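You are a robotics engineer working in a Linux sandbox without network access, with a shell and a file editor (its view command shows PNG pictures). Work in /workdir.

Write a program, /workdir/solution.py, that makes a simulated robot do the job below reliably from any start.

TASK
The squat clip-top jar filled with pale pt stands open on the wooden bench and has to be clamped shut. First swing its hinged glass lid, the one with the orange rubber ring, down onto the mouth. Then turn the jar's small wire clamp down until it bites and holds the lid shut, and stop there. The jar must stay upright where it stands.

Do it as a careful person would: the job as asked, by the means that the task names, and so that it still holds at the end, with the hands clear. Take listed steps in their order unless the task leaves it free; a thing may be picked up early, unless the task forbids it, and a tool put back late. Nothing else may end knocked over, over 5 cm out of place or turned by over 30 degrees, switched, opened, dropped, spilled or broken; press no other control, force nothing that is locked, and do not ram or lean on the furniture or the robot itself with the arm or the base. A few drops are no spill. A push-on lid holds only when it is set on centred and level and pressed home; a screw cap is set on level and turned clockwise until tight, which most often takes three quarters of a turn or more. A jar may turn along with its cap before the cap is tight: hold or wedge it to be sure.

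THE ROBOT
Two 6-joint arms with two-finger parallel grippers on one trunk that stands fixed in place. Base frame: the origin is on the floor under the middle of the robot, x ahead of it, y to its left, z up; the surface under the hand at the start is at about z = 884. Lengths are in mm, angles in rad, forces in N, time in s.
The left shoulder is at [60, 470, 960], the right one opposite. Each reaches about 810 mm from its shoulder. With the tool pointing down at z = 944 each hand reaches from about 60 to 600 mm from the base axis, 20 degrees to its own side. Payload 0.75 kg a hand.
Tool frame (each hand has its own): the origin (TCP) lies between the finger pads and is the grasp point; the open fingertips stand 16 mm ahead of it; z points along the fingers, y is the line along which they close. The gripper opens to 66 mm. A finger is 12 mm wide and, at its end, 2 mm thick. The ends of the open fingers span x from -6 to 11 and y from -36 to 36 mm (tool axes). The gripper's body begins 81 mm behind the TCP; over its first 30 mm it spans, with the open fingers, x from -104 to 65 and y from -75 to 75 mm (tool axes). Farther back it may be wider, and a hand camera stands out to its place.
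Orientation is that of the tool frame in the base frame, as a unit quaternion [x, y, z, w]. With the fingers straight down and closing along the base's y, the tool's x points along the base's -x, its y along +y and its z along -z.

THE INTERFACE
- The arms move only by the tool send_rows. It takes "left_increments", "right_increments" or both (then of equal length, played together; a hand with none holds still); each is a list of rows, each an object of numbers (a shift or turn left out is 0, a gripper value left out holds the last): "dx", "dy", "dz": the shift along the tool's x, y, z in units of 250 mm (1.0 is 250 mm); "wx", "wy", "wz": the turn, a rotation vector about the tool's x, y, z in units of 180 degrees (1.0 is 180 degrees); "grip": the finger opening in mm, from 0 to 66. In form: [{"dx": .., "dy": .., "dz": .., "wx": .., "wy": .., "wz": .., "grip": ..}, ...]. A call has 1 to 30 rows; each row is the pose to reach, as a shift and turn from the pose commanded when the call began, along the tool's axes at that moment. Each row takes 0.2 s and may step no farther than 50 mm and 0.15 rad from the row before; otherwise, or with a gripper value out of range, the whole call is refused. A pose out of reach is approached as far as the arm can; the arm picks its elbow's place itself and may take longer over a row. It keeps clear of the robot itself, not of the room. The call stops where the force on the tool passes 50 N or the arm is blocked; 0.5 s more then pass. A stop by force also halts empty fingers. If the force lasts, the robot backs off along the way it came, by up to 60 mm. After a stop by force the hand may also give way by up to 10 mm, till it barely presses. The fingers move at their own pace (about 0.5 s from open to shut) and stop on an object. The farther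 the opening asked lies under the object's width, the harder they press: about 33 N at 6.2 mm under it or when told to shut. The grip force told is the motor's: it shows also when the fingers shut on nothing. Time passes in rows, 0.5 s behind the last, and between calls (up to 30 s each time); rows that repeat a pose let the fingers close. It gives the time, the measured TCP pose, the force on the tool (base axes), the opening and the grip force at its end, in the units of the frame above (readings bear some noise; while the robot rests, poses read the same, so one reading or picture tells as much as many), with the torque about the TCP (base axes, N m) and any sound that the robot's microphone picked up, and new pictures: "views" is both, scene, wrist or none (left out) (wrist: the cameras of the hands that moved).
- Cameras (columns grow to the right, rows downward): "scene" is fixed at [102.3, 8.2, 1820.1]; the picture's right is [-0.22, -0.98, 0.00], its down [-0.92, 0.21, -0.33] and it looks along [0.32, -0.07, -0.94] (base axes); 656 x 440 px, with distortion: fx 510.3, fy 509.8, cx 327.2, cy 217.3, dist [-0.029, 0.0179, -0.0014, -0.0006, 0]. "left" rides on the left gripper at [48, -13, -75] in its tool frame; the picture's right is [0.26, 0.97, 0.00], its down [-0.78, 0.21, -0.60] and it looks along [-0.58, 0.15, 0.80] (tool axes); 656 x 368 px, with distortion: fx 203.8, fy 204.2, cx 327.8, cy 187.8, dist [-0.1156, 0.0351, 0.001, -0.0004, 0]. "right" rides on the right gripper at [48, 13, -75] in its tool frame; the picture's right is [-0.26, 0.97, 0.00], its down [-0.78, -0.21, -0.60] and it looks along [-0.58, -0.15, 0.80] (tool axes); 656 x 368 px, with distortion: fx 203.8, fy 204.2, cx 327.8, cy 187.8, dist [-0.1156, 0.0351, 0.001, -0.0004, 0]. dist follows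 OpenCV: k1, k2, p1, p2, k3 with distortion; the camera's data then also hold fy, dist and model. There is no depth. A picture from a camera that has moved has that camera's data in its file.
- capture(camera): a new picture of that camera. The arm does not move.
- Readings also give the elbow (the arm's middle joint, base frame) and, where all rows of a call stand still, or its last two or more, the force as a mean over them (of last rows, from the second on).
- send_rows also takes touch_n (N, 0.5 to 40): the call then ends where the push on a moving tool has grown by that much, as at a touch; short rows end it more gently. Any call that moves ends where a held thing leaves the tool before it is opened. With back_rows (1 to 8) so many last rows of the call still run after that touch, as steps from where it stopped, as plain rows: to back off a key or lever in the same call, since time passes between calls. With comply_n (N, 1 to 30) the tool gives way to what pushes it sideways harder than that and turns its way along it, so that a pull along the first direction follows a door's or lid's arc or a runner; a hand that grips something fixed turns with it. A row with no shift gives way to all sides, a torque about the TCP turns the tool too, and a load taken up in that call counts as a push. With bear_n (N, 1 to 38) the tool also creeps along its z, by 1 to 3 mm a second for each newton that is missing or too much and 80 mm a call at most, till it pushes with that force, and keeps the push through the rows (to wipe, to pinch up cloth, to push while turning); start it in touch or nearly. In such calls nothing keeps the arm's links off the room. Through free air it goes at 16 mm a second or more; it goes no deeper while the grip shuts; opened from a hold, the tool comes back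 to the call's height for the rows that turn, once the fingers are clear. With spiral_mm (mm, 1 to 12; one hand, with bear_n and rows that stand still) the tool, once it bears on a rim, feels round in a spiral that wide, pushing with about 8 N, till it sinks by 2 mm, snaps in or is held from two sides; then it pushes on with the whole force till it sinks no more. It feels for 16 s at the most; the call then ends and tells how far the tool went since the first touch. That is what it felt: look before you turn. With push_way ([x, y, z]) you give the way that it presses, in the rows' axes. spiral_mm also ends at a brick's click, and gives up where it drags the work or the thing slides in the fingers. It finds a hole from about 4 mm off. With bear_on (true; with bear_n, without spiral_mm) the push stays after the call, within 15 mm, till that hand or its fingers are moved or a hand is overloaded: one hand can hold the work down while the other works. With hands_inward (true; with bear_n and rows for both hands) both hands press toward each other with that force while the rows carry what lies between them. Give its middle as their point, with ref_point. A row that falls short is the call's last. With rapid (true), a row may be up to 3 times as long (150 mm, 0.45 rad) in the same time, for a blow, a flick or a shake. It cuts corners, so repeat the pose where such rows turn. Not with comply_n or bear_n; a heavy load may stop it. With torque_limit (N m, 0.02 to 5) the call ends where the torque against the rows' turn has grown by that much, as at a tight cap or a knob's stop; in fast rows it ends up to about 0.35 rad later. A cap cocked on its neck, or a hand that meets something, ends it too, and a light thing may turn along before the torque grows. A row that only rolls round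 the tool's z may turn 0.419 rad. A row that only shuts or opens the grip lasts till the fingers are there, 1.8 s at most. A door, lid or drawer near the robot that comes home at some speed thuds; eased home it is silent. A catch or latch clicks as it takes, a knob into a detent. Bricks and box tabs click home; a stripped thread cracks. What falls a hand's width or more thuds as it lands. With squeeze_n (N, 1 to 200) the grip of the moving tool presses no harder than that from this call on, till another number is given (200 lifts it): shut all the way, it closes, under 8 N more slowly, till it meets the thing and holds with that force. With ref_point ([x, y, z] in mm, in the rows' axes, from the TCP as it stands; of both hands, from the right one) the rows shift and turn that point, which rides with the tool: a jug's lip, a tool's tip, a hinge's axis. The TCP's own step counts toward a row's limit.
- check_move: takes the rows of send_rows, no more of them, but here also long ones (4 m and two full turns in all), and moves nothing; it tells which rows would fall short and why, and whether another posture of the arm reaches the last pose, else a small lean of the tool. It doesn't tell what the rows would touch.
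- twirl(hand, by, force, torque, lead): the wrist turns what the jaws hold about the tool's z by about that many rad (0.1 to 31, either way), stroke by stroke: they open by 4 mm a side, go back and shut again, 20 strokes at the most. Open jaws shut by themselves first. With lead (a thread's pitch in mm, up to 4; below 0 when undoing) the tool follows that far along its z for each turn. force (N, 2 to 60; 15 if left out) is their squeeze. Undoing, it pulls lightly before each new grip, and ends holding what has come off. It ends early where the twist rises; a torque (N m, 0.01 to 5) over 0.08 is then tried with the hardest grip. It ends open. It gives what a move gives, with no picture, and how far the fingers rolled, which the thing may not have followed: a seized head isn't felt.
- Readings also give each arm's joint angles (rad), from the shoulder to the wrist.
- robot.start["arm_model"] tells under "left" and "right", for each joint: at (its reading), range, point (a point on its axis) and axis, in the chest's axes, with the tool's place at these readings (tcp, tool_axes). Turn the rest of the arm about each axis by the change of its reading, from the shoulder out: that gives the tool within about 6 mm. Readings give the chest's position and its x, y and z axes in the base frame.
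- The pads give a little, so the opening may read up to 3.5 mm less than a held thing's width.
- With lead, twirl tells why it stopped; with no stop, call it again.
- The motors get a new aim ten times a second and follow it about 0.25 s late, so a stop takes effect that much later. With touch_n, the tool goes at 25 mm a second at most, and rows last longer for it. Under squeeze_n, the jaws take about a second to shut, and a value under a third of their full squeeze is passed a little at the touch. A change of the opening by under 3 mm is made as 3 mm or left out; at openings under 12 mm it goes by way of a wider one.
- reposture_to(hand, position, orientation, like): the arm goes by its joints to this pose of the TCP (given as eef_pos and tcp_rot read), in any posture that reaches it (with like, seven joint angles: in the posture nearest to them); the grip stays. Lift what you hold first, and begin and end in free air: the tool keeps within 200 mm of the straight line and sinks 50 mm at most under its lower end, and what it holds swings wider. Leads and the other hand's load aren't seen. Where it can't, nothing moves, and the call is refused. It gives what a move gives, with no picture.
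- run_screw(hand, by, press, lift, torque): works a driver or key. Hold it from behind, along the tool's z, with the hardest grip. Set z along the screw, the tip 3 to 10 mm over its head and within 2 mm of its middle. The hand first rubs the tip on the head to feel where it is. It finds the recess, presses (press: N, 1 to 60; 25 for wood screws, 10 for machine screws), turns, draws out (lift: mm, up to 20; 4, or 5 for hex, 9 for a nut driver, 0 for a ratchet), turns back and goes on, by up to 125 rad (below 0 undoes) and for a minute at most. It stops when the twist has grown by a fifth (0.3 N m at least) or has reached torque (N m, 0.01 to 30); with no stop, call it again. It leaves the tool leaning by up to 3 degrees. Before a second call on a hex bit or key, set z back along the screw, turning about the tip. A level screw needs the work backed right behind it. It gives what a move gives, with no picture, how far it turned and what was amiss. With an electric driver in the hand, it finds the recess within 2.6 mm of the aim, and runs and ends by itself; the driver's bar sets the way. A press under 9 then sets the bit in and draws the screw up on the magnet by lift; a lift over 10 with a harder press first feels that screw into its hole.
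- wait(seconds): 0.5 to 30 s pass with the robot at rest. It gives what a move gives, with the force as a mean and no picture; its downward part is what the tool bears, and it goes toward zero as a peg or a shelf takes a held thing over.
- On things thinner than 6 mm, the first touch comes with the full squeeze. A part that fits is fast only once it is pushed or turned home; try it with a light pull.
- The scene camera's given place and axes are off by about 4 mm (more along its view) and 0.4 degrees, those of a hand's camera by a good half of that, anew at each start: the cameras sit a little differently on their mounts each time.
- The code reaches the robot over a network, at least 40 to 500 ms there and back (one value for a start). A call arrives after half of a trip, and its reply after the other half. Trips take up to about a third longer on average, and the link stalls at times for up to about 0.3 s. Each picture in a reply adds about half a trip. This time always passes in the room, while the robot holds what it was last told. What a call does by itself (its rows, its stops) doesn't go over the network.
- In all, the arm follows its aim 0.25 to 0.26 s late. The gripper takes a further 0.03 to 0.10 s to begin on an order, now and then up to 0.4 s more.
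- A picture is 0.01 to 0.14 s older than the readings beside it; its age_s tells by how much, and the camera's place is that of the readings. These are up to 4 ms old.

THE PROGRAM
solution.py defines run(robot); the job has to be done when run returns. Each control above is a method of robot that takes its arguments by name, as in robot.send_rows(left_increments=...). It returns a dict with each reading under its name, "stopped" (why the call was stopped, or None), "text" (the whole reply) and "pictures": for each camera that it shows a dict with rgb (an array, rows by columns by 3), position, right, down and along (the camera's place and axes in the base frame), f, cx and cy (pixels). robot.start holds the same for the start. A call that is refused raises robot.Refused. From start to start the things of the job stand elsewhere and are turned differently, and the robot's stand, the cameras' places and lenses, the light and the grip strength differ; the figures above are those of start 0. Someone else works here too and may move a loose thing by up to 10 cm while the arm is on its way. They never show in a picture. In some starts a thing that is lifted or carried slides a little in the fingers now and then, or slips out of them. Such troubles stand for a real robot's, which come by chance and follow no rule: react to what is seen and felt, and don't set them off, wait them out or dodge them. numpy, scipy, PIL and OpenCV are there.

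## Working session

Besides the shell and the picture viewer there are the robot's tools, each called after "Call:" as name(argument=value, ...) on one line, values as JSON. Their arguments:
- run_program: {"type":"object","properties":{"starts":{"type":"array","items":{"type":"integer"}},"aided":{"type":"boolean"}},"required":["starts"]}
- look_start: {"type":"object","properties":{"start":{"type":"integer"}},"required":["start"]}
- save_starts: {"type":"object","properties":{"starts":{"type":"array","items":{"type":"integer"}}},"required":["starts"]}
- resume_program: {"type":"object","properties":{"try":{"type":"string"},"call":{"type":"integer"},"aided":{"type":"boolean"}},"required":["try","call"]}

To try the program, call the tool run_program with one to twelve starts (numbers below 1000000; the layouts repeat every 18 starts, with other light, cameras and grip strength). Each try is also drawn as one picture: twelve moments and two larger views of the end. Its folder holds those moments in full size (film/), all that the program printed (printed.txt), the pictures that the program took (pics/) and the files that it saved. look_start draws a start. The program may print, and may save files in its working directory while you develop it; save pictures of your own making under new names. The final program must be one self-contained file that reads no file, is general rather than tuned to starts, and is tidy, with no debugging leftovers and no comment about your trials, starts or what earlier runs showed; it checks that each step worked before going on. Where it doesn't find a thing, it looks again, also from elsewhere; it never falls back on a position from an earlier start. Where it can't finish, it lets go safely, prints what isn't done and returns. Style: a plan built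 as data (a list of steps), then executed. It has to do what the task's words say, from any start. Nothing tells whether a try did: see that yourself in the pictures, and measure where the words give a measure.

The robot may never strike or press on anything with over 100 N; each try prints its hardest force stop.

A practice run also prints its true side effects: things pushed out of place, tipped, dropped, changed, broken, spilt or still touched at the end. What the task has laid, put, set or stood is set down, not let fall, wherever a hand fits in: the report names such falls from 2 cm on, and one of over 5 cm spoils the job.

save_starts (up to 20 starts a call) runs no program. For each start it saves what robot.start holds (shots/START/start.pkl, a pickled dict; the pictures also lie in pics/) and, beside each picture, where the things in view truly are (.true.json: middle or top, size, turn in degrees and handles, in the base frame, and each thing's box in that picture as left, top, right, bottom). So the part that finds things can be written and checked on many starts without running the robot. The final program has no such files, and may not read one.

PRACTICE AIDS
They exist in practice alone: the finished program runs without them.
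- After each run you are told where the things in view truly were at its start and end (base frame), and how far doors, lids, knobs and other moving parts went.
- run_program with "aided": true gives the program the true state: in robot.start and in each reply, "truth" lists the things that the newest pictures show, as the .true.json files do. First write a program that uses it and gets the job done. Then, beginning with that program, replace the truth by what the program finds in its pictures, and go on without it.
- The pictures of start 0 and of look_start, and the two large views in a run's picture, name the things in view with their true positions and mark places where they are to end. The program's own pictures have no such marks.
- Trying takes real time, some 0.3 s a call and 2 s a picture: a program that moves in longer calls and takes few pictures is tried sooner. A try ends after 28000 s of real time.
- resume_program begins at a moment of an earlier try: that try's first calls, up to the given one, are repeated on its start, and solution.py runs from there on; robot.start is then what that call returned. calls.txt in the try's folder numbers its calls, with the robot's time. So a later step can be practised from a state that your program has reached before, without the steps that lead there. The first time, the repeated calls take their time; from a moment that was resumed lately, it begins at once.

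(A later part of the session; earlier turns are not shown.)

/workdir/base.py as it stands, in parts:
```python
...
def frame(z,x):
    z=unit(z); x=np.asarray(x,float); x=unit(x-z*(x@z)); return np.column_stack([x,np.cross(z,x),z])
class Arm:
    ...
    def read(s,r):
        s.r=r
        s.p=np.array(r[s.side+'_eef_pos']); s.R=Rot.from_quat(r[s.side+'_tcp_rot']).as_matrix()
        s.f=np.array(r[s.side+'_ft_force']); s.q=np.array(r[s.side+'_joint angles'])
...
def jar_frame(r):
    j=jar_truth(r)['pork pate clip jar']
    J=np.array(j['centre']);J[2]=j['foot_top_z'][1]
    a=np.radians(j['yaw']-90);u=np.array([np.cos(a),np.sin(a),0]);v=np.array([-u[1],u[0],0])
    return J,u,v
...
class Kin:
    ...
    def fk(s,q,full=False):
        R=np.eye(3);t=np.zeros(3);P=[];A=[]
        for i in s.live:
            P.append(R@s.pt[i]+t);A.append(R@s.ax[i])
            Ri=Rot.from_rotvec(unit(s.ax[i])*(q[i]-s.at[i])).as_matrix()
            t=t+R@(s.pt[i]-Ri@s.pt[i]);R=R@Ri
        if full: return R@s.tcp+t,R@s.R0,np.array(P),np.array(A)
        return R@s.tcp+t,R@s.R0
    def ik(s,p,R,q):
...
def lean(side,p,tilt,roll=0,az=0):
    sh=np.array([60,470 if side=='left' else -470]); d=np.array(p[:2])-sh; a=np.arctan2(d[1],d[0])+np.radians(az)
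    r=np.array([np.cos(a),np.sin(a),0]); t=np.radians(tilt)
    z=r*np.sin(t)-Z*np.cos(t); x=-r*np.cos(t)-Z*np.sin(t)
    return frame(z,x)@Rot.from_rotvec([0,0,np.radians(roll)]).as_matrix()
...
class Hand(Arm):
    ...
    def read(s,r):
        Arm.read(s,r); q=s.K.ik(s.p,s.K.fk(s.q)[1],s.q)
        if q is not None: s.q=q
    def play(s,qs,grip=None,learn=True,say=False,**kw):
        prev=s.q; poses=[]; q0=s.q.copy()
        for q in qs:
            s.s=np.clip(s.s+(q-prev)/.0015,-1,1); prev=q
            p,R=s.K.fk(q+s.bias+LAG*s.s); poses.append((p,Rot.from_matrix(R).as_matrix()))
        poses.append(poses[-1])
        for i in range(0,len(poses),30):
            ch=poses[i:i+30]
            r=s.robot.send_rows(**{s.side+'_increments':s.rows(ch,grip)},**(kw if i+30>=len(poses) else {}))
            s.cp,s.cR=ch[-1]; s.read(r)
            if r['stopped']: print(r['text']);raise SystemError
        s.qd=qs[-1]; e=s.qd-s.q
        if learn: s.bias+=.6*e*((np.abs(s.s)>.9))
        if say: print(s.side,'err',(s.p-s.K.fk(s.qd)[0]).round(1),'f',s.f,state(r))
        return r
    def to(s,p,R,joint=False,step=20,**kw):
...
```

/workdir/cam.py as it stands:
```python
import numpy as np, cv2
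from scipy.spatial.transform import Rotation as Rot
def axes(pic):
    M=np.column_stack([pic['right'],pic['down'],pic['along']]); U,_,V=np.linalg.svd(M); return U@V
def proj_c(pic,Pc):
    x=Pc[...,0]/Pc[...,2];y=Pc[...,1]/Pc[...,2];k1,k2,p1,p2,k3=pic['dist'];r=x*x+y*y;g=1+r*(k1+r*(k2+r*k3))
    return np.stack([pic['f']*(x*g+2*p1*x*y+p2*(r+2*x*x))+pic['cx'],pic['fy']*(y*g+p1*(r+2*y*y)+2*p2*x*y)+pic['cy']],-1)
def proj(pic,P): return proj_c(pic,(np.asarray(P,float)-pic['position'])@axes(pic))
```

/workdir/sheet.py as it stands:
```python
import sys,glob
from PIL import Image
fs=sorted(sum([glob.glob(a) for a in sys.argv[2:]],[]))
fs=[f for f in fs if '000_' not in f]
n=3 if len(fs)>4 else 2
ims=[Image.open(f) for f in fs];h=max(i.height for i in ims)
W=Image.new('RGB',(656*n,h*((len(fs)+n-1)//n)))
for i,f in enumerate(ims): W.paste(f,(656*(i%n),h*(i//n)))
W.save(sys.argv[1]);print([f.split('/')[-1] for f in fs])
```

Call:
run_program(starts=[0], aided=true)

```text
start 0: the program ran to its end; ended at 63 s after 29 calls; force stops 0; side effects: none; picture: runs/008_start0/film.png
truly, at the start (base frame, mm): clip jar lid middle [465.0, -146.0, 1008.0], turned to 125.0 degrees (shut 0.0, open 125.0); clip jar clamp middle [375.0, -22.0, 953.0], turned to 80.0 degrees (shut 0.0, open 80.0); pork pate clip jar middle [416.0, -78.0, 926.0], turned -144.0 degrees; tomato middle [393.0, -350.0, 912.0], turned -96.0 degrees; tomato middle [326.0, -367.0, 911.0], turned -126.0 degrees; tomato middle [456.0, -378.0, 912.0], turned 12.0 degrees; tomato middle [401.0, -419.0, 911.0], turned 172.0 degrees; tomato middle [333.0, -442.0, 911.0], turned 5.0 degrees; kernel bowl middle [567.0, -249.0, 907.0], turned -178.0 degrees; crown cap middle [531.0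, 242.0, 891.0], turned -178.0 degrees; tomato middle [386.0, -486.0, 913.0], turned -56.0 degrees; tomato tray middle [390.0, -485.0, 909.0], turned -88.0 degrees; tomato middle [322.0, -511.0, 912.0], turned -174.0 degrees; crown cap middle [530.0, 279.0, 891.0], turned -178.0 degrees; tomato middle [460.0, -477.0, 912.0], turned 54.0 degrees; crown cap dish middle [549.0, 261.0, 893.0], turned -178.0 degrees
truly, at the end (base frame, mm): clip jar lid middle [422.0, -87.0, 977.0], turned to -0.0 degrees (shut 0.0, open 125.0); clip jar clamp middle [392.0, -43.0, 935.0], turned to 5.3 degrees (shut 0.0, open 80.0); pork pate clip jar middle [422.0, -87.0, 926.0], turned -146.0 degrees; tomato middle [393.0, -350.0, 912.0], turned -96.0 degrees; tomato middle [326.0, -367.0, 911.0], turned -126.0 degrees; crown cap middle [531.0, 242.0, 891.0], turned -178.0 degrees; stoned cherry dish middle [614.0, 133.0, 902.0], turned -178.0 degrees; tomato middle [456.0, -378.0, 912.0], turned 12.0 degrees; crown cap middle [568.0, 243.0, 891.0], turned -178.0 degrees; crown cap dish middle [549.0, 261.0, 893.0], turned -178.0 degrees; tomato middle [401.0, -419.0, 911.0], turned 172.0 degrees; crown cap middle [530.0, 279.0, 891.0], turned -178.0 degrees; kernel bowl middle [567.0, -249.0, 907.0], turned -178.0 degrees; tomato middle [333.0, -442.0, 911.0], turned 5.0 degrees; crown cap middle [567.0, 280.0, 891.0], turned -178.0 degrees; tomato middle [386.0, -486.0, 913.0], turned -56.0 degrees
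truly, parts that move: clip jar lid turns from 0 (shut) to 125 (open) degrees: 125 at the start, -0 to 125 on the way, -0 at the end; clip jar clamp turns from 0 (shut) to 80 (open) degrees: 80 at the start, 4.5 to 80 on the way, 5.3 at the end; cherry stoner plunger slides from 0 (shut) to 58 (open) mm: -0 at the start, -0 to -0 on the way, -0 at the end; tomato mill crank turns from 0 (shut) to 360 (open) degrees: -0 at the start, -0 to -0 on the way, -0 at the end
144.0 tilt 0 []
right err [ 0.4 -0.9 -2.9] f [ 0.1 -0.5 -8.3] lid 86.9 clamp 79.9 jar [416.0, -78.0, 926.0] yaw -144.0 tilt 0 []
right err [ 0.8 -0.5 -2.9] f [ 0.4 -0.9 -8.3] lid 71.3 clamp 79.9 jar [416.0, -78.0, 926.0] yaw -144.0 tilt 0 []
right err [ 0.6 -0.4 -1.7] f [ 8.9  3.8 -3.1] lid 66.2 clamp 79.9 jar [416.0, -78.0, 926.0] yaw -144.0 tilt 0 []
right err [ 0.7  0.2 -1.1] f [ 7.1  3.9 -0.6] lid 42.3 clamp 79.9 jar [416.0, -78.0, 926.0] yaw -144.0 tilt 0 []
right err [-0.1 -1.1 -2.5] f [ 2.5  0.2 -1.2] lid -0.0 clamp 79.9 jar [416.0, -78.0, 926.0] yaw -144.0 tilt 0 ['heard: thud']
right err [-0.  -0.2  0.8] f [-0.6 -2.2  4.8] lid -0.0 clamp 79.9 jar [416.0, -78.0, 926.0] yaw -144.0 tilt 0 []
right err [-0.3  0.3 -1.3] f [ 2.3 -1.   6.2] lid -0.0 clamp 79.9 jar [416.0, -78.0, 926.0] yaw -144.0 tilt 0 []
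right err [-0.8 -0.9  0.5] f [12.1 10.2  2.9] lid -0.0 clamp 79.9 jar [416.0, -78.0, 926.0] yaw -144.0 tilt 0 []
left err [-0.6 -1.1  0.3] f [-9.1 13.4 -1. ] lid -0.0 clamp 79.9 jar [416.0, -78.0, 926.0] yaw -144.0 tilt 0 []
left err [1.1 0.8 0. ] f [ 1.8 -2.8  7.1] lid -0.0 clamp 79.9 jar [416.0, -78.0, 926.0] yaw -144.0 tilt 0 []
left err [ 0.1  0.6 -0.5] f [ 1.9 -2.9  6.6] lid -0.0 clamp 79.9 jar [416.0, -78.0, 926.0] yaw -144.0 tilt 0 []
left err [ 0.6  0.5 -0.6] f [ 2.7 -1.4  7. ] lid -0.0 clamp 73.7 jar [416.0, -78.0, 926.0] yaw -144.0 tilt 0 []
left err [ 0.3 -0.3  0.9] f [ 3.2 -2.3  6. ] lid -0.0 clamp 66.3 jar [416.0, -78.0, 926.0] yaw -144.0 tilt 0 []
left err [-1.  -0.9  1.6] f [-9.2 12.3  0.1] lid -0.0 clamp 58.8 jar [416.0, -79.0, 926.0] yaw -144.0 tilt 0 []
left err [ 0.3 -0.4  0.8] f [-8.4 13.5  0.5] lid -0.0 clamp 48.6 jar [416.0, -79.0, 926.0] yaw -144.0 tilt 0 []
left err [-0.  -0.1  0.4] f [-9.5 12.7  1. ] lid -0.0 clamp 38.5 jar [416.0, -79.0, 926.0] yaw -144.0 tilt 0 []
left err [0.3 0.6 0.5] f [-10.9  13.4   0.1] lid -0.0 clamp 28.8 jar [416.0, -79.0, 926.0] yaw -144.0 tilt 0 []
left err [-0.1  1.3 -0.5] f [-9.4 13.9 -0.2] lid -0.0 clamp 19.2 jar [416.0, -79.0, 926.0] yaw -144.0 tilt 0 []
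left err [0.9 0.5 0.3] f [-9.9 14.6 -0.7] lid -0.0 clamp 5.4 jar [416.0, -79.0, 926.0] yaw -144.0 tilt 0 []
left err [ 0.3 -0.6  0.5] f [-11.3  15.2  -1. ] lid -0.0 clamp 4.5 jar [419.0, -82.0, 926.0] yaw -145.0 tilt 0 []
left err [-0.2 -0.2  0.5] f [-11.5  15.7  -2.3] lid -0.0 clamp 4.6 jar [422.0, -87.0, 926.0] yaw -146.0 tilt 0 []
left err [ 0.   0.1 -2.6] f [ 11.1 -14.   -1.4] lid -0.0 clamp 5.3 jar [422.0, -87.0, 926.0] yaw -146.0 tilt 0 []
```

```bash
cd /workdir; d=$(ls -d runs/* | tail -1); head -7 $d/printed.txt; python3 sheet.py pics/s.png "$d/pics/*left.png"
```

```text
right err [-0.1  2.  -0.8] f [-14.1  -7.7  -0.2] lid 125.0 clamp 80.0 jar [416.0, -78.0, 926.0] yaw -144.0 tilt 0 []
right err [ 0.5 -0.7 -3.3] f [-0.1 -1.3 -9.1] lid 115.0 clamp 80.0 jar [416.0, -78.0, 926.0] yaw -144.0 tilt 0 []
right err [-0.5 -0.1 -3.9] f [ 0.7 -1.9 -9.1] lid 101.1 clamp 79.9 jar [416.0, -78.0, 926.0] yaw -144.0 tilt 0 []
right err [ 0.4 -0.9 -2.9] f [ 0.1 -0.5 -8.3] lid 86.9 clamp 79.9 jar [416.0, -78.0, 926.0] yaw -144.0 tilt 0 []
right err [ 0.8 -0.5 -2.9] f [ 0.4 -0.9 -8.3] lid 71.3 clamp 79.9 jar [416.0, -78.0, 926.0] yaw -144.0 tilt 0 []
right err [ 0.6 -0.4 -1.7] f [ 8.9  3.8 -3.1] lid 66.2 clamp 79.9 jar [416.0, -78.0, 926.0] yaw -144.0 tilt 0 []
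right err [ 0.7  0.2 -1.1] f [ 7.1  3.9 -0.6] lid 42.3 clamp 79.9 jar [416.0, -78.0, 926.0] yaw -144.0 tilt 0 []
['021_left.png', '025_left.png', '027_left.png', '030_left.png', '033_left.png', '037_left.png']
```

View /workdir/pics/s.png

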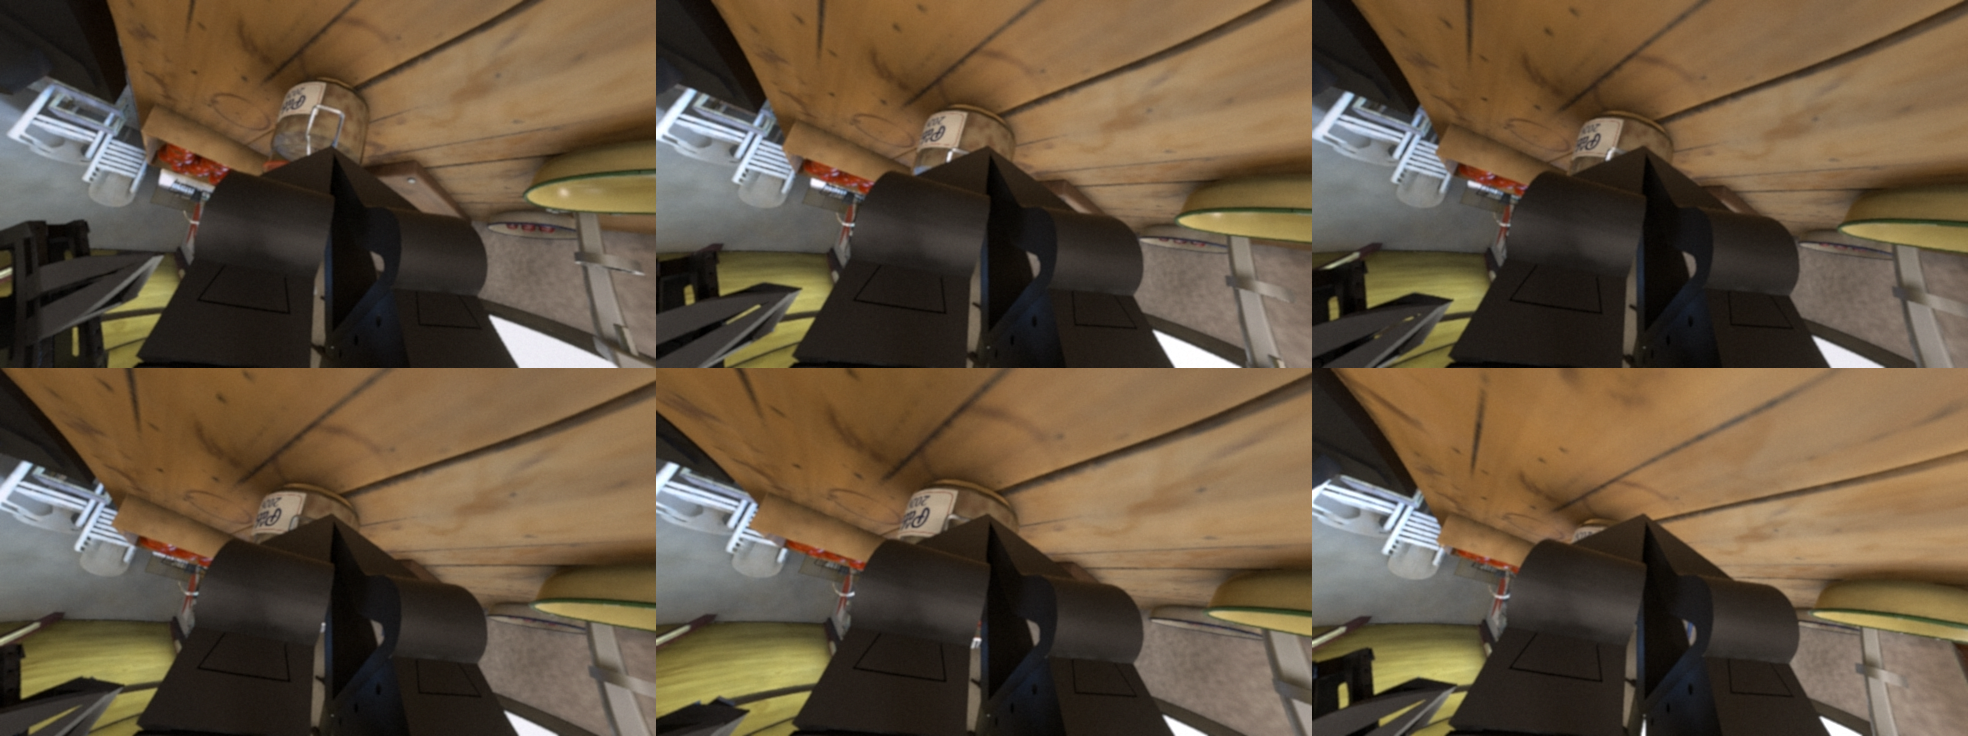

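```bash
cd /workdir; python3 - <<'E'
import re
s=open('base.py').read()
s=s.replace("        s.qd=qs[-1]; e=s.qd-s.q\n","        s.qd=qs[-1]; e=s.qd-s.q\n        LOG.append((s.side,s.K.ik(s.cp,s.cR,s.q),s.q.copy(),s.f,np.array(r[s.side+'_torque'])))\n").replace("LAG=np","LOG=[]\nLAG=np")
open('base.py','w').write(s)
E
cat base.py > solution.py; cat >> solution.py <<'E'
def run(robot):
  try: run2(robot)
  finally: pickle.dump(LOG,open('log.pkl','wb'))
def run2(robot):
    J,u,v=jar_frame(robot.start)
    L=Hand(robot,'left');Rr=Hand(robot,'right')
    p=J+u*170+Z*60
    L.to(p,lean('left',p,30),True)
    def lp(a,s=70,n=20):
        a=np.radians(a); return J+u*(-50+s*np.cos(a)-n*np.sin(a))+Z*(2+s*np.sin(a)+n*np.cos(a))-v*5
    R=frame(-v*np.sin(.9)-Z*np.cos(.9)+u*.3,-u)
    Rr.to(lp(150)+Z*120+v*90-R[:,2]*16,R,True,grip=0)
    Rr.to(lp(150)+Z*30+v*70-u*10-R[:,2]*16,R)
    Rr.to(lp(150)-u*10-R[:,2]*16,R)
    for a in (130,110,90,70,50,35):
        r=Rr.to(lp(a)-R[:,2]*16,R,step=5,learn=False)
    R=lean('right',J,35)
    r=Rr.to(J+Z*60-R[:,2]*16,R,views='scene',say=True)
    J,u,v=jar_frame(r)
    for h in (30,20,10,0,-10,-20): Rr.to(J+Z*h-R[:,2]*16,R,step=4,say=True,learn=False)
    def cp(a,s=34,n=6):
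        a=np.radians(a); return J+u*(50+s*np.sin(a)+n*np.cos(a))+Z*(-14-s*np.cos(a)+n*np.sin(a))
    R=lean('left',p,50)
    L.to(cp(80)+Z*25-R[:,2]*16,R,grip=0,views='both',say=True)
    for a in (80,60,40,20,10):
        L.to(cp(a)-R[:,2]*16,R,step=3,say=True,learn=False)
    for d in range(0,24,3):
        L.to(cp(0)-u*d-R[:,2]*16,R,step=1.5,say=True,learn=False)
    L.to(cp(0)+u*50+Z*0-R[:,2]*16,R,views='both',say=True)
    Rr.to(J+Z*80-Rr.R[:,2]*16,Rr.R,say=True)
    Rr.to(J+Z*80+v*100-Rr.R[:,2]*16,Rr.R,grip=66,views='both')
    L.to(cp(80)+Z*60-R[:,2]*16,R,grip=66,views='wrist',say=True)
E
```

```text
(no output)
```

Call:
run_program(starts=[0], aided=true)

```text
start 0: the program ran to its end; ended at 78 s after 36 calls; force stops 0; side effects: none; picture: runs/009_start0/film.png
truly, at the start (base frame, mm): clip jar lid middle [465.0, -146.0, 1008.0], turned to 125.0 degrees (shut 0.0, open 125.0); clip jar clamp middle [375.0, -22.0, 953.0], turned to 80.0 degrees (shut 0.0, open 80.0); pork pate clip jar middle [416.0, -78.0, 926.0], turned -144.0 degrees; tomato middle [393.0, -350.0, 912.0], turned -96.0 degrees; tomato middle [326.0, -367.0, 911.0], turned -126.0 degrees; tomato middle [456.0, -378.0, 912.0], turned 12.0 degrees; tomato middle [401.0, -419.0, 911.0], turned 172.0 degrees; tomato middle [333.0, -442.0, 911.0], turned 5.0 degrees; kernel bowl middle [567.0, -249.0, 907.0], turned -178.0 degrees; crown cap middle [531.0, 242.0, 891.0], turned -178.0 degrees; tomato middle [386.0, -486.0, 913.0], turned -56.0 degrees; tomato tray middle [390.0, -485.0, 909.0], turned -88.0 degrees; tomato middle [322.0, -511.0, 912.0], turned -174.0 degrees; crown cap middle [530.0, 279.0, 891.0], turned -178.0 degrees; tomato middle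 [460.0, -477.0, 912.0], turned 54.0 degrees; crown cap dish middle [549.0, 261.0, 893.0], turned -178.0 degrees
truly, at the end (base frame, mm): clip jar lid middle [416.0, -77.0, 977.0], turned to -0.0 degrees (shut 0.0, open 125.0); clip jar clamp middle [385.0, -35.0, 935.0], turned to -0.0 degrees (shut 0.0, open 80.0); pork pate clip jar middle [416.0, -77.0, 926.0], turned -144.0 degrees; tomato middle [393.0, -350.0, 912.0], turned -96.0 degrees; tomato middle [326.0, -367.0, 911.0], turned -126.0 degrees; stoned cherry dish middle [614.0, 133.0, 902.0], turned -178.0 degrees; kernel bowl middle [567.0, -249.0, 907.0], turned -178.0 degrees; tomato middle [456.0, -378.0, 912.0], turned 12.0 degrees; crown cap middle [531.0, 242.0, 891.0], turned -178.0 degrees; tomato middle [401.0, -419.0, 911.0], turned 172.0 degrees; crown cap middle [568.0, 243.0, 891.0], turned -178.0 degrees; tomato middle [333.0, -442.0, 911.0], turned 5.0 degrees; crown cap dish middle [549.0, 261.0, 893.0], turned -178.0 degrees; crown cap middle [530.0, 279.0, 891.0], turned -178.0 degrees; crown cap middle [567.0, 280.0, 891.0], turned -178.0 degrees; cherry stoner plunger middle [699.0, 136.0, 1139.0], slid to -0.0 (shut 0.0, open 58.0)
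truly, parts that move: clip jar lid turns from 0 (shut) to 125 (open) degrees: 125 at the start, -0 to 125 on the way, -0 at the end; clip jar clamp turns from 0 (shut) to 80 (open) degrees: 80 at the start, -0 to 80 on the way, -0 at the end; cherry stoner plunger slides from 0 (shut) to 58 (open) mm: -0 at the start, -0 to -0 on the way, -0 at the end; tomato mill crank turns from 0 (shut) to 360 (open) degrees: -0 at the start, -0 to -0 on the way, -0 at the end
[]
right err [0.8 0.7 1. ] f [1.5 2.4 7.8] lid -0.0 clamp 79.9 jar [416.0, -78.0, 926.0] yaw -144.0 tilt 0 []
right err [ 3.2  3.2 10.6] f [ 8.4  8.7 16.8] lid -0.0 clamp 79.9 jar [418.0, -74.0, 926.0] yaw -144.0 tilt 0 []
right err [ 4.7  4.4 20.6] f [ 8.9  9.  22.9] lid -0.0 clamp 79.9 jar [420.0, -73.0, 926.0] yaw -144.0 tilt 0 []
right err [ 6.4  5.6 30.4] f [ 8.4 10.  28.1] lid -0.0 clamp 79.9 jar [421.0, -71.0, 926.0] yaw -144.0 tilt 0 []
right err [ 7.8  7.9 40.2] f [ 8.5  9.8 33.7] lid -0.0 clamp 79.9 jar [423.0, -68.0, 926.0] yaw -143.0 tilt 0 []
left err [-0.2  0.3 -0.4] f [ 1.9 -2.5  6.3] lid -0.0 clamp 79.9 jar [423.0, -68.0, 926.0] yaw -143.0 tilt 0 []
left err [0.2 0.3 0.5] f [ 0.4 -3.3  6.4] lid -0.0 clamp 77.6 jar [423.0, -68.0, 926.0] yaw -143.0 tilt 0 []
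left err [-0.  -0.   0.4] f [ 0.8 -3.7  7. ] lid -0.0 clamp 61.1 jar [423.0, -68.0, 926.0] yaw -143.0 tilt 0 []
left err [ 1.  -0.5  1. ] f [-9.2 11.6  1.4] lid -0.0 clamp 43.3 jar [423.0, -68.0, 926.0] yaw -143.0 tilt 0 []
left err [ 1.1 -0.4  1. ] f [-8.5 11.4  1.5] lid -0.0 clamp 21.6 jar [423.0, -68.0, 926.0] yaw -143.0 tilt 0 []
left err [-0.9 -0.9  0.6] f [-8.9 12.6  1. ] lid -0.0 clamp 5.4 jar [423.0, -68.0, 926.0] yaw -143.0 tilt 0 []
left err [ 0.2 -0.1  0.5] f [-9.7 15.1 -0.2] lid -0.0 clamp 0.4 jar [423.0, -68.0, 926.0] yaw -143.0 tilt 0 ['heard: click']
left err [-0.5  1.  -2.5] f [-13.   19.4  -0.6] lid -0.0 clamp -0.0 jar [424.0, -69.0, 926.0] yaw -144.0 tilt 0 []
left err [-1.5  2.1 -4.7] f [-12.5  18.7   1.8] lid -0.0 clamp -0.0 jar [425.0, -70.0, 926.0] yaw -144.0 tilt 0 []
left err [-2.5  1.5 -5.1] f [-15.3  20.8   0.8] lid -0.0 clamp -0.0 jar [427.0, -72.0, 926.0] yaw -144.0 tilt 0 []
left err [-3.   1.2 -5. ] f [-18.6  23.   -0.5] lid -0.0 clamp -0.0 jar [429.0, -74.0, 926.0] yaw -144.0 tilt 0 []
left err [-2.4  2.2 -6.4] f [-17.4  24.4   0.2] lid -0.0 clamp -0.0 jar [431.0, -76.0, 926.0] yaw -145.0 tilt 0 []
left err [-1.7  3.4 -6.6] f [-20.4  24.1   0. ] lid -0.0 clamp -0.0 jar [433.0, -77.0, 926.0] yaw -145.0 tilt 0 []
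left err [-1.7  3.9 -8.6] f [-14.1  22.7  -0.9] lid -0.0 clamp -0.0 jar [434.0, -78.0, 926.0] yaw -145.0 tilt 0 []
left err [ 0.6  0.4 -1.9] f [  9.4 -13.9  -3.5] lid -0.0 clamp -0.0 jar [427.0, -72.0, 926.0] yaw -144.0 tilt 0 []
right err [-0.7  0.9 -2.5] f [ 3.   2.2 -5.8] lid -0.0 clamp -0.0 jar [416.0, -77.0, 926.0] yaw -144.0 tilt 0 []
left err [ 0.5 -1.  -1.7] f [-0.4  0.3 -9.9] lid -0.0 clamp -0.0 jar [416.0, -77.0, 926.0] yaw -144.0 tilt 0 []
```

```bash
cd /workdir; d=$(ls -d runs/* | tail -1); head -3 $d/printed.txt; python3 sheet.py pics/s.png $(ls $d/pics/*.png | tail -7 | sed 3d); python3 -c "
from base import *
log=pickle.load(open('$d/log.pkl','rb'));s=pickle.load(open('shots/0/start.pkl','rb'))
for side in ('left','right'):
    K=Kin(s,side);E=[];T=[]
    for l in log:
        if l[0]!=side: continue
        p,R,P,A=K.fk(l[2],True);T.append(np.cross(A,p-P)@l[3]/1000+A@l[4]);E.append((l[1]-l[2])[K.live])
    E=np.array(E);T=np.array(T)
    for j in range(6): print(side,j,np.polyfit(E[:,j],T[:,j],1).round(2),np.corrcoef(E[:,j],T[:,j])[0,1].round(2),np.ptp(E[:,j]).round(3),np.ptp(T[:,j]).round(2))
"
```

```text
right err [-0.3  0.2 -0.3] f [-12.6 -12.   -6.5] lid -0.0 clamp 79.9 jar [416.0, -78.0, 926.0] yaw -144.0 tilt 0 []
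right err [0.6 0.2 0.6] f [3.2 2.3 6.8] lid -0.0 clamp 79.9 jar [416.0, -78.0, 926.0] yaw -144.0 tilt 0 []
right err [0.8 0.7 1. ] f [1.5 2.4 7.8] lid -0.0 clamp 79.9 jar [416.0, -78.0, 926.0] yaw -144.0 tilt 0 []
['024_left.png', '024_scene.png', '041_scene.png', '043_right.png', '043_scene.png', '044_left.png']
left 0 [-83.97   0.6 ] -0.3 0.009 2.72
left 1 [-94.82   0.82] -0.6 0.038 8.6
left 2 [-416.67   -1.38] -0.94 0.032 13.38
left 3 [0.18 0.01] 0.06 0.057 0.2
left 4 [-56.2    1.12] -0.14 0.016 6.77
left 5 [-0.36 -0.01] -0.12 0.059 0.17
right 0 [-7.521e+01 -2.000e-02] -0.33 0.008 2.17
right 1 [-245.72   -1.13] -0.94 0.08 21.83
right 2 [-416.21   -0.62] -0.98 0.055 22.72
right 3 [-14.99  -0.15] -0.25 0.027 1.44
right 4 [-265.39   -2.04] -0.76 0.024 9.28
right 5 [-0.91 -0.03] -0.1 0.029 0.22
```

View /workdir/pics/s.png

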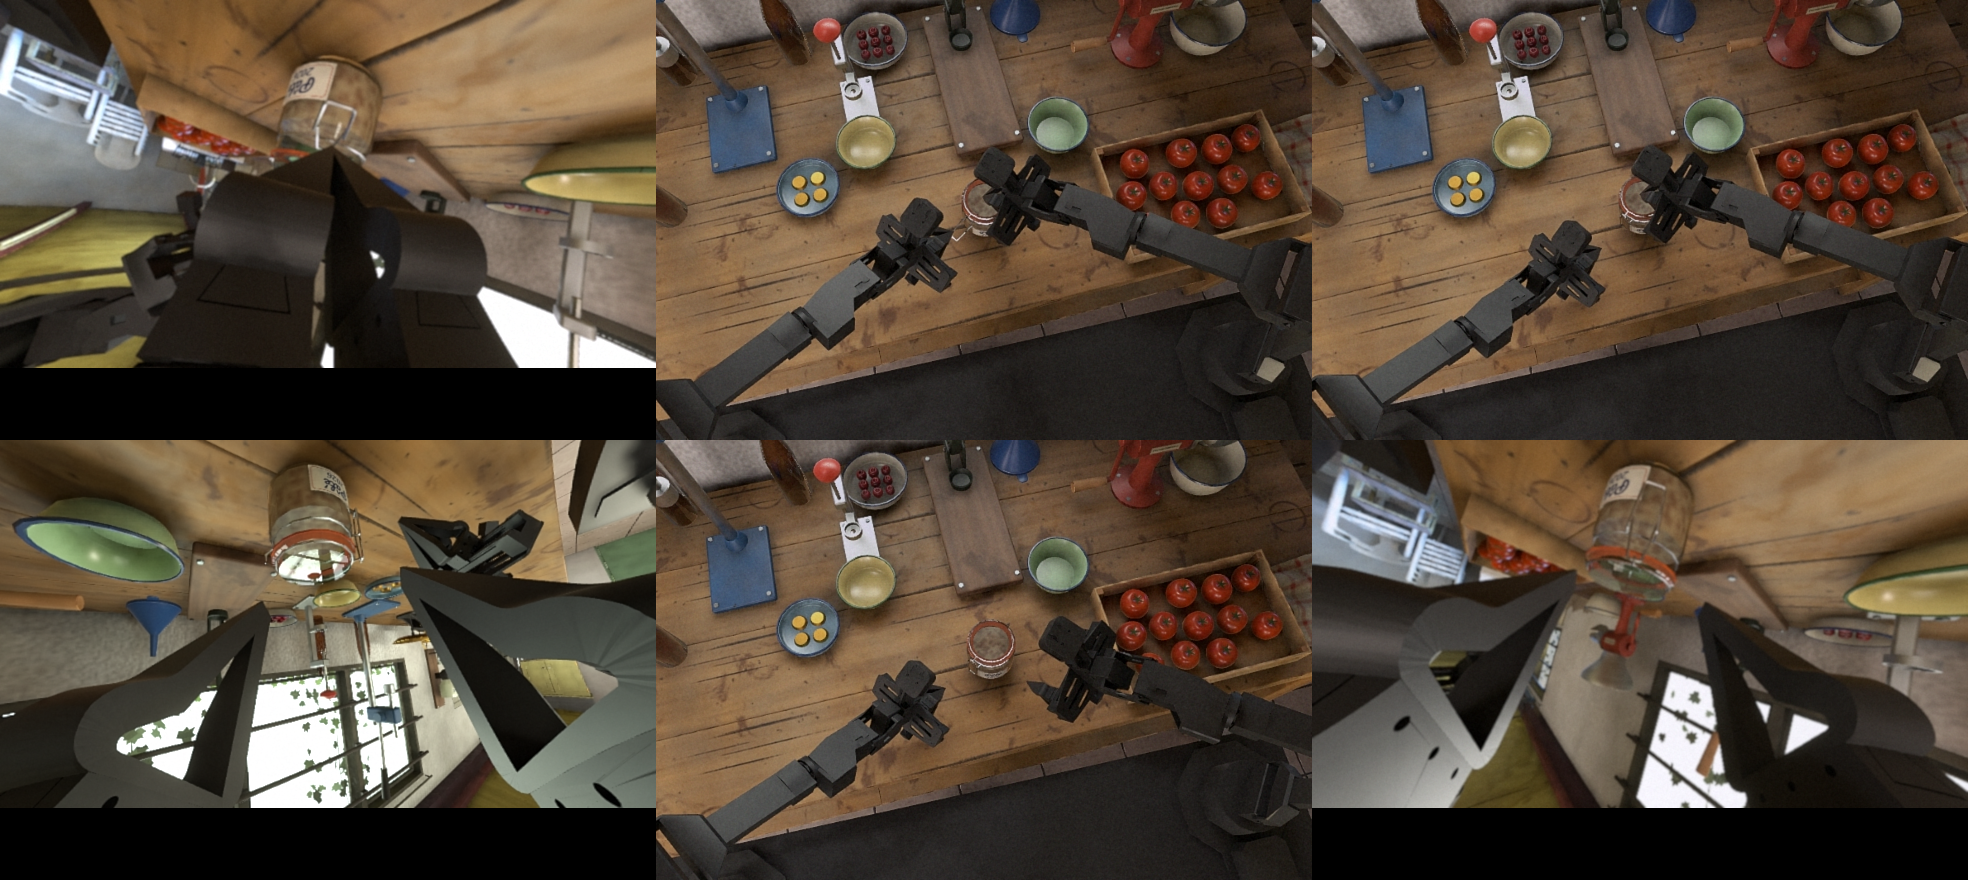

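```bash
mkdir -p /workdir/src; cd /workdir; cat > src/a_head.py <<'E'
"""Shut a clip-top jar with two arms.

One hand swings the glass lid over until it settles on the mouth.  Then one hand holds the
lid down, which also keeps the jar in place, while the other turns the wire clamp down until
it clicks.  Lengths are in mm, angles in rad and forces in N.
"""
import itertools
from dataclasses import dataclass, replace

import cv2
import numpy as np
from scipy import ndimage
from scipy.optimize import least_squares
from scipy.spatial.transform import Rotation

X, Y, UP = np.eye(3)
SIDES = ("left", "right")


class Trouble(Exception):
    """A step did not have the effect that it should have."""


def turn(axis, angle):
    """Rotation matrices about one axis, for an angle or an array of angles."""
    k = np.cross(np.eye(3), axis / np.linalg.norm(axis))
    angle = np.asarray(angle, float)[..., None, None]
    return np.eye(3) + np.sin(angle) * k + (1 - np.cos(angle)) * (k @ k)


def apply(rot, vector):
    return (rot @ np.asarray(vector)[..., None])[..., 0]


def back(rot):
    return np.swapaxes(rot, -1, -2)


def length(vector):
    return np.linalg.norm(vector, axis=-1)


def angle_about(axis, a, b):
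    """The turn about the axis that takes direction a towards direction b."""
    return np.arctan2(np.cross(a, b) @ axis, np.sum(a * b, -1) - (a @ axis) * (b @ axis))


E
cat > src/b_jar.py <<'E'
# ---------------------------------------------------------------------------- the jar
# Jar frame: origin in the middle of the mouth, x from the hinge to the clamp, z up.

JAR_RADIUS, JAR_HEIGHT, LID_TOP = 45.0, 85.0, 16.0
HINGE, PIVOT = np.array([-50.0, 0, 2]), np.array([50.0, 0, -14])
LID_OPEN, CLAMP_OPEN = np.radians(125), np.radians(80)
LEVER_MIDDLE, LEVER_HALF = np.array([52.0, 0, -34]), np.array([2.0, 10, 20])
CLUTTER_HEIGHT = 55.0


def cylinder_gap(points, radius, low, high):
    side = length(points[..., :2]) - radius
    end = np.abs(points[..., 2] - (low + high) / 2) - (high - low) / 2
    return np.where((side > 0) & (end > 0), np.hypot(side, end), np.maximum(side, end))


@dataclass(frozen=True)
class Jar:
    """Where the jar stands and how far its lid and its clamp are open."""
    mouth: np.ndarray
    yaw: float
    lid: float = LID_OPEN
    clamp: float = CLAMP_OPEN
    size: float = 1.0

    def frame(self, part):
        """Origin and axes of "body", "lid" or "clamp"; all three agree on a shut jar."""
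        pivot, angle = {"body": (HINGE, 0), "lid": (HINGE, self.lid), "clamp": (PIVOT, self.clamp)}[part]
        stand, swing = turn(UP, self.yaw), turn(-Y, angle)
        return self.mouth + self.size * stand @ (pivot - swing @ pivot), stand @ swing

    def place(self, part, points):
        origin, axes = self.frame(part)
        return origin + self.size * np.asarray(points, float) @ axes.T

    def local(self, part, points):
        origin, axes = self.frame(part)
        return (points - origin) @ axes / self.size

    def gap(self, points, parts=("body", "lid", "clamp")):
        """Distance from each point to the nearest of the parts."""
        shapes = {
            "body": lambda p: cylinder_gap(p, JAR_RADIUS, -JAR_HEIGHT, 0),
            "lid": lambda p: cylinder_gap(p, JAR_RADIUS + 2, 0, LID_TOP),
            "clamp": lambda p: length(np.maximum(np.abs(p - LEVER_MIDDLE) - LEVER_HALF, 0)),
        }
        return self.size * np.min([shapes[part](self.local(part, points)) for part in parts], axis=0)

    @property
    def bench(self):
        return self.mouth[2] - self.size * JAR_HEIGHT


E
cat > src/d_kin.py <<'E'
# ---------------------------------------------------------------------------- the arms

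JOINTS = [0, 1, 3, 4, 5, 6]                                  # the readings that are real joints
BENT = np.array([0, 0, np.pi / 2, 0, np.pi / 2, 0])          # forearm level, fingers down
TIP = 16.0                                                   # fingertips ahead of the TCP
OPEN = 66.0

# Balls (x, y, z, radius) in the tool frame that cover the shut fingers and the rest of the hand.
FINGER_BALLS = np.array([[0, 0, 11, 6], [0, 0, 2, 8.5], [0, 0, -9, 11.5], [0, 0, -23, 16],
                         [2, 0, -40, 22], [3, 0, -60, 31]])
BODY_BALLS = np.array([[0, -34, -95, 24], [0, 34, -95, 24], [0, 0, -100, 30], [52, -13, -84, 15],
                       [52, 13, -84, 15], [-72, 0, -112, 36], [-40, 0, -135, 28], [0, 0, -135, 36],
                       [0, 0, -170, 36], [0, 0, -205, 40]])
FOREARM_SHARES, FOREARM_RADIUS = np.linspace(0, 0.85, 6), 38.0
RADII = np.r_[FINGER_BALLS[:, 3], FINGER_BALLS[:, 3], BODY_BALLS[:, 3], [FOREARM_RADIUS] * len(FOREARM_SHARES)]
IS_FINGER = np.arange(len(RADII)) < 2 * len(FINGER_BALLS)


class Chain:
    """Kinematics of one arm, for single postures or arrays of them.  Positions are the fingertips'."""

    def __init__(self, start, side):
        model = start["arm_model"][side]
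        chest, origin = np.array(start["chest axes"]).T, np.array(start["chest position"])
        self.limits = np.array(model["range"])[JOINTS]
        self.at = np.array(model["at"])[JOINTS]
        self.points = np.array(model["point"])[JOINTS] @ chest.T + origin
        self.axes = np.array(model["axis"])[JOINTS] @ chest.T
        self.axes /= length(self.axes)[:, None]
        self.tool = Rotation.from_matrix(chest @ np.array(model["tool_axes"]).T).as_matrix()
        self.tip = chest @ model["tcp"] + origin + TIP * self.tool[:, 2]
        self.tip, self.tool, self.points, self.axes = self.links(BENT)
        self.at = BENT
        self.shoulder = self.points[1]

    def links(self, q):
        """Fingertip, tool axes, and a point and the axis of each joint."""
        rot, shift = turn(UP, 0 * q[..., 0]), 0 * q[..., :3]
        points, axes = [], []
        for i, (point, axis) in enumerate(zip(self.points, self.axes)):
            points.append(rot @ point + shift)
            axes.append(rot @ axis)
            rot = rot @ turn(axis, q[..., i] - self.at[i])
            shift = points[-1] - rot @ point
        return rot @ self.tip + shift, rot @ self.tool, np.stack(points, -2), np.stack(axes, -2)

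    def pose(self, q):
        return self.links(q)[:2]

    def posture(self, tip, tool):
        """Joint angles with the elbow up; NaN where the pose is out of reach."""
        a = self.axes
        upper, fore = self.points[2] - self.shoulder, self.points[4] - self.points[2]
        rest = tool @ self.tool.T
        reach = tip + rest @ (self.points[4] - self.tip) - self.shoulder
        cosine = (length(reach) ** 2 - upper @ upper - fore @ fore) / (2 * length(upper) * length(fore))
        q0 = angle_about(a[0], upper + fore, reach)
        q2 = np.arccos(np.where(np.abs(cosine) < 1, cosine, np.nan)) - angle_about(a[2], upper, fore)
        q1 = angle_about(a[1], upper + turn(a[2], q2) @ fore, apply(turn(a[0], -q0), reach))
        rest = back(turn(a[0], q0) @ turn(a[1], q1) @ turn(a[2], q2)) @ rest
        q3 = angle_about(a[3], a[5], rest @ a[5])
        rest = turn(a[3], -q3) @ rest
        q4 = angle_about(a[4], a[5], rest @ a[5])
        q5 = angle_about(a[5], a[4], turn(a[4], -q4) @ rest @ a[4])
        return np.stack([q0, q1, q2, q3, q4, q5], -1) + BENT

    def slack(self, q):
        """Angle left to the nearest joint limit, to a stretched elbow or to a straight wrist."""
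        low = np.maximum(self.limits[:, 0], [-np.pi, -np.pi, 0.4, -np.pi, 0.2, -np.pi])
        return np.nan_to_num(np.minimum(q - low, self.limits[:, 1] - q).min(-1), nan=-1.0)

    def balls(self, q, opening=0.0):
        """Middles of the balls (see RADII) that cover the hand and the forearm."""
        tip, tool, points, _ = self.links(q)
        spread = Y * opening / 2
        hand = np.vstack([FINGER_BALLS[:, :3] - spread, FINGER_BALLS[:, :3] + spread, BODY_BALLS[:, :3]])
        elbow, wrist = points[..., 2:3, :], points[..., 4:5, :]
        return np.concatenate([tip[..., None, :] + (hand - TIP * UP) @ back(tool),
                               elbow + (wrist - elbow) * FOREARM_SHARES[:, None]], -2)

    def leaning(self, point, tilt, swing=0.0, roll=0.0):
        """Tool axes: fingers down, tilted away from the shoulder, swung aside and rolled."""
        heading = angle_about(UP, X, point - self.shoulder) + swing
        return turn(UP, heading) @ turn(Y, np.pi - np.asarray(tilt)) @ turn(UP, roll)


E
cat > t1.py <<'E'
exec(''.join(open('src/'+f).read() for f in ['a_head.py','b_jar.py','d_kin.py']))
import pickle,json
from cam import proj
from PIL import Image
W=Image.new('RGB',(1800,900))
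def draw(pic,C,q,op,n):
    B=C.balls(q,op);uv=proj(pic,B);d=(B-pic['position'])@np.array(pic['along'])
    c=uv[14].astype(int);s=90;S=450/2/s
    im=np.array(Image.fromarray(pic['rgb']).point(lambda v:255*(v/255)**.6).crop((c[0]-s,c[1]-s,c[0]+s,c[1]+s)).resize((450,450),Image.LANCZOS))
    for p,r in zip((uv-(c-s))*S,RADII*pic['f']/d*S): cv2.circle(im,tuple(p.astype(int)),int(r),(0,255,255),1)
    W.paste(Image.fromarray(im),(450*(n%4),450*(n//4)))
for n,(i,side) in enumerate([(4,'right'),(9,'right'),(17,'left'),(11,'left'),(24,'right'),(30,'right')]):
    s=pickle.load(open(f'shots/{i}/start.pkl','rb'));C=Chain(s,side);q=np.array(s[side+'_joint angles'])[JOINTS]
    Q=q+np.random.uniform(-.2,.2,(100,6))*[1,1,1,8,1,8]
    print(np.abs(C.posture(*C.pose(Q))-Q).max(),C.pose(q)[0]-s[side+'_eef_pos'])
    draw(s['pictures']['scene'],C,q,66,n)
s=pickle.load(open(f'shots/0/start.pkl','rb'));log=pickle.load(open('runs/009_start0/log.pkl','rb'))
q=[l for l in log if l[0]=='left'][-2][2][JOINTS]
for n,f in ((6,'043_scene'),(7,'043_right')):
    pic=json.load(open(f'runs/009_start0/pics/{f}.json'));pic['rgb']=np.array(Image.open(f'runs/009_start0/pics/{f}.png'))
    draw(pic,Chain(s,'left'),q,0,n)
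W.save('pics/s.png')
E
python3 t1.py
```

```text
0.0012145253860587069 [  0.38422489  -0.0174992  -15.61724344]
0.00042772761611883925 [ -0.09122413  -0.10059282 -15.92670649]
0.0007589922934274629 [ -0.27753154  -0.07066791 -15.69718775]
0.0020490286497942822 [ -0.24153394   0.3863     -15.93310744]
0.0002890949269818144 [ -0.31788693  -0.05189835 -16.33687746]
0.0006220220842396706 [  0.31217254  -0.44435264 -16.22458556]
```

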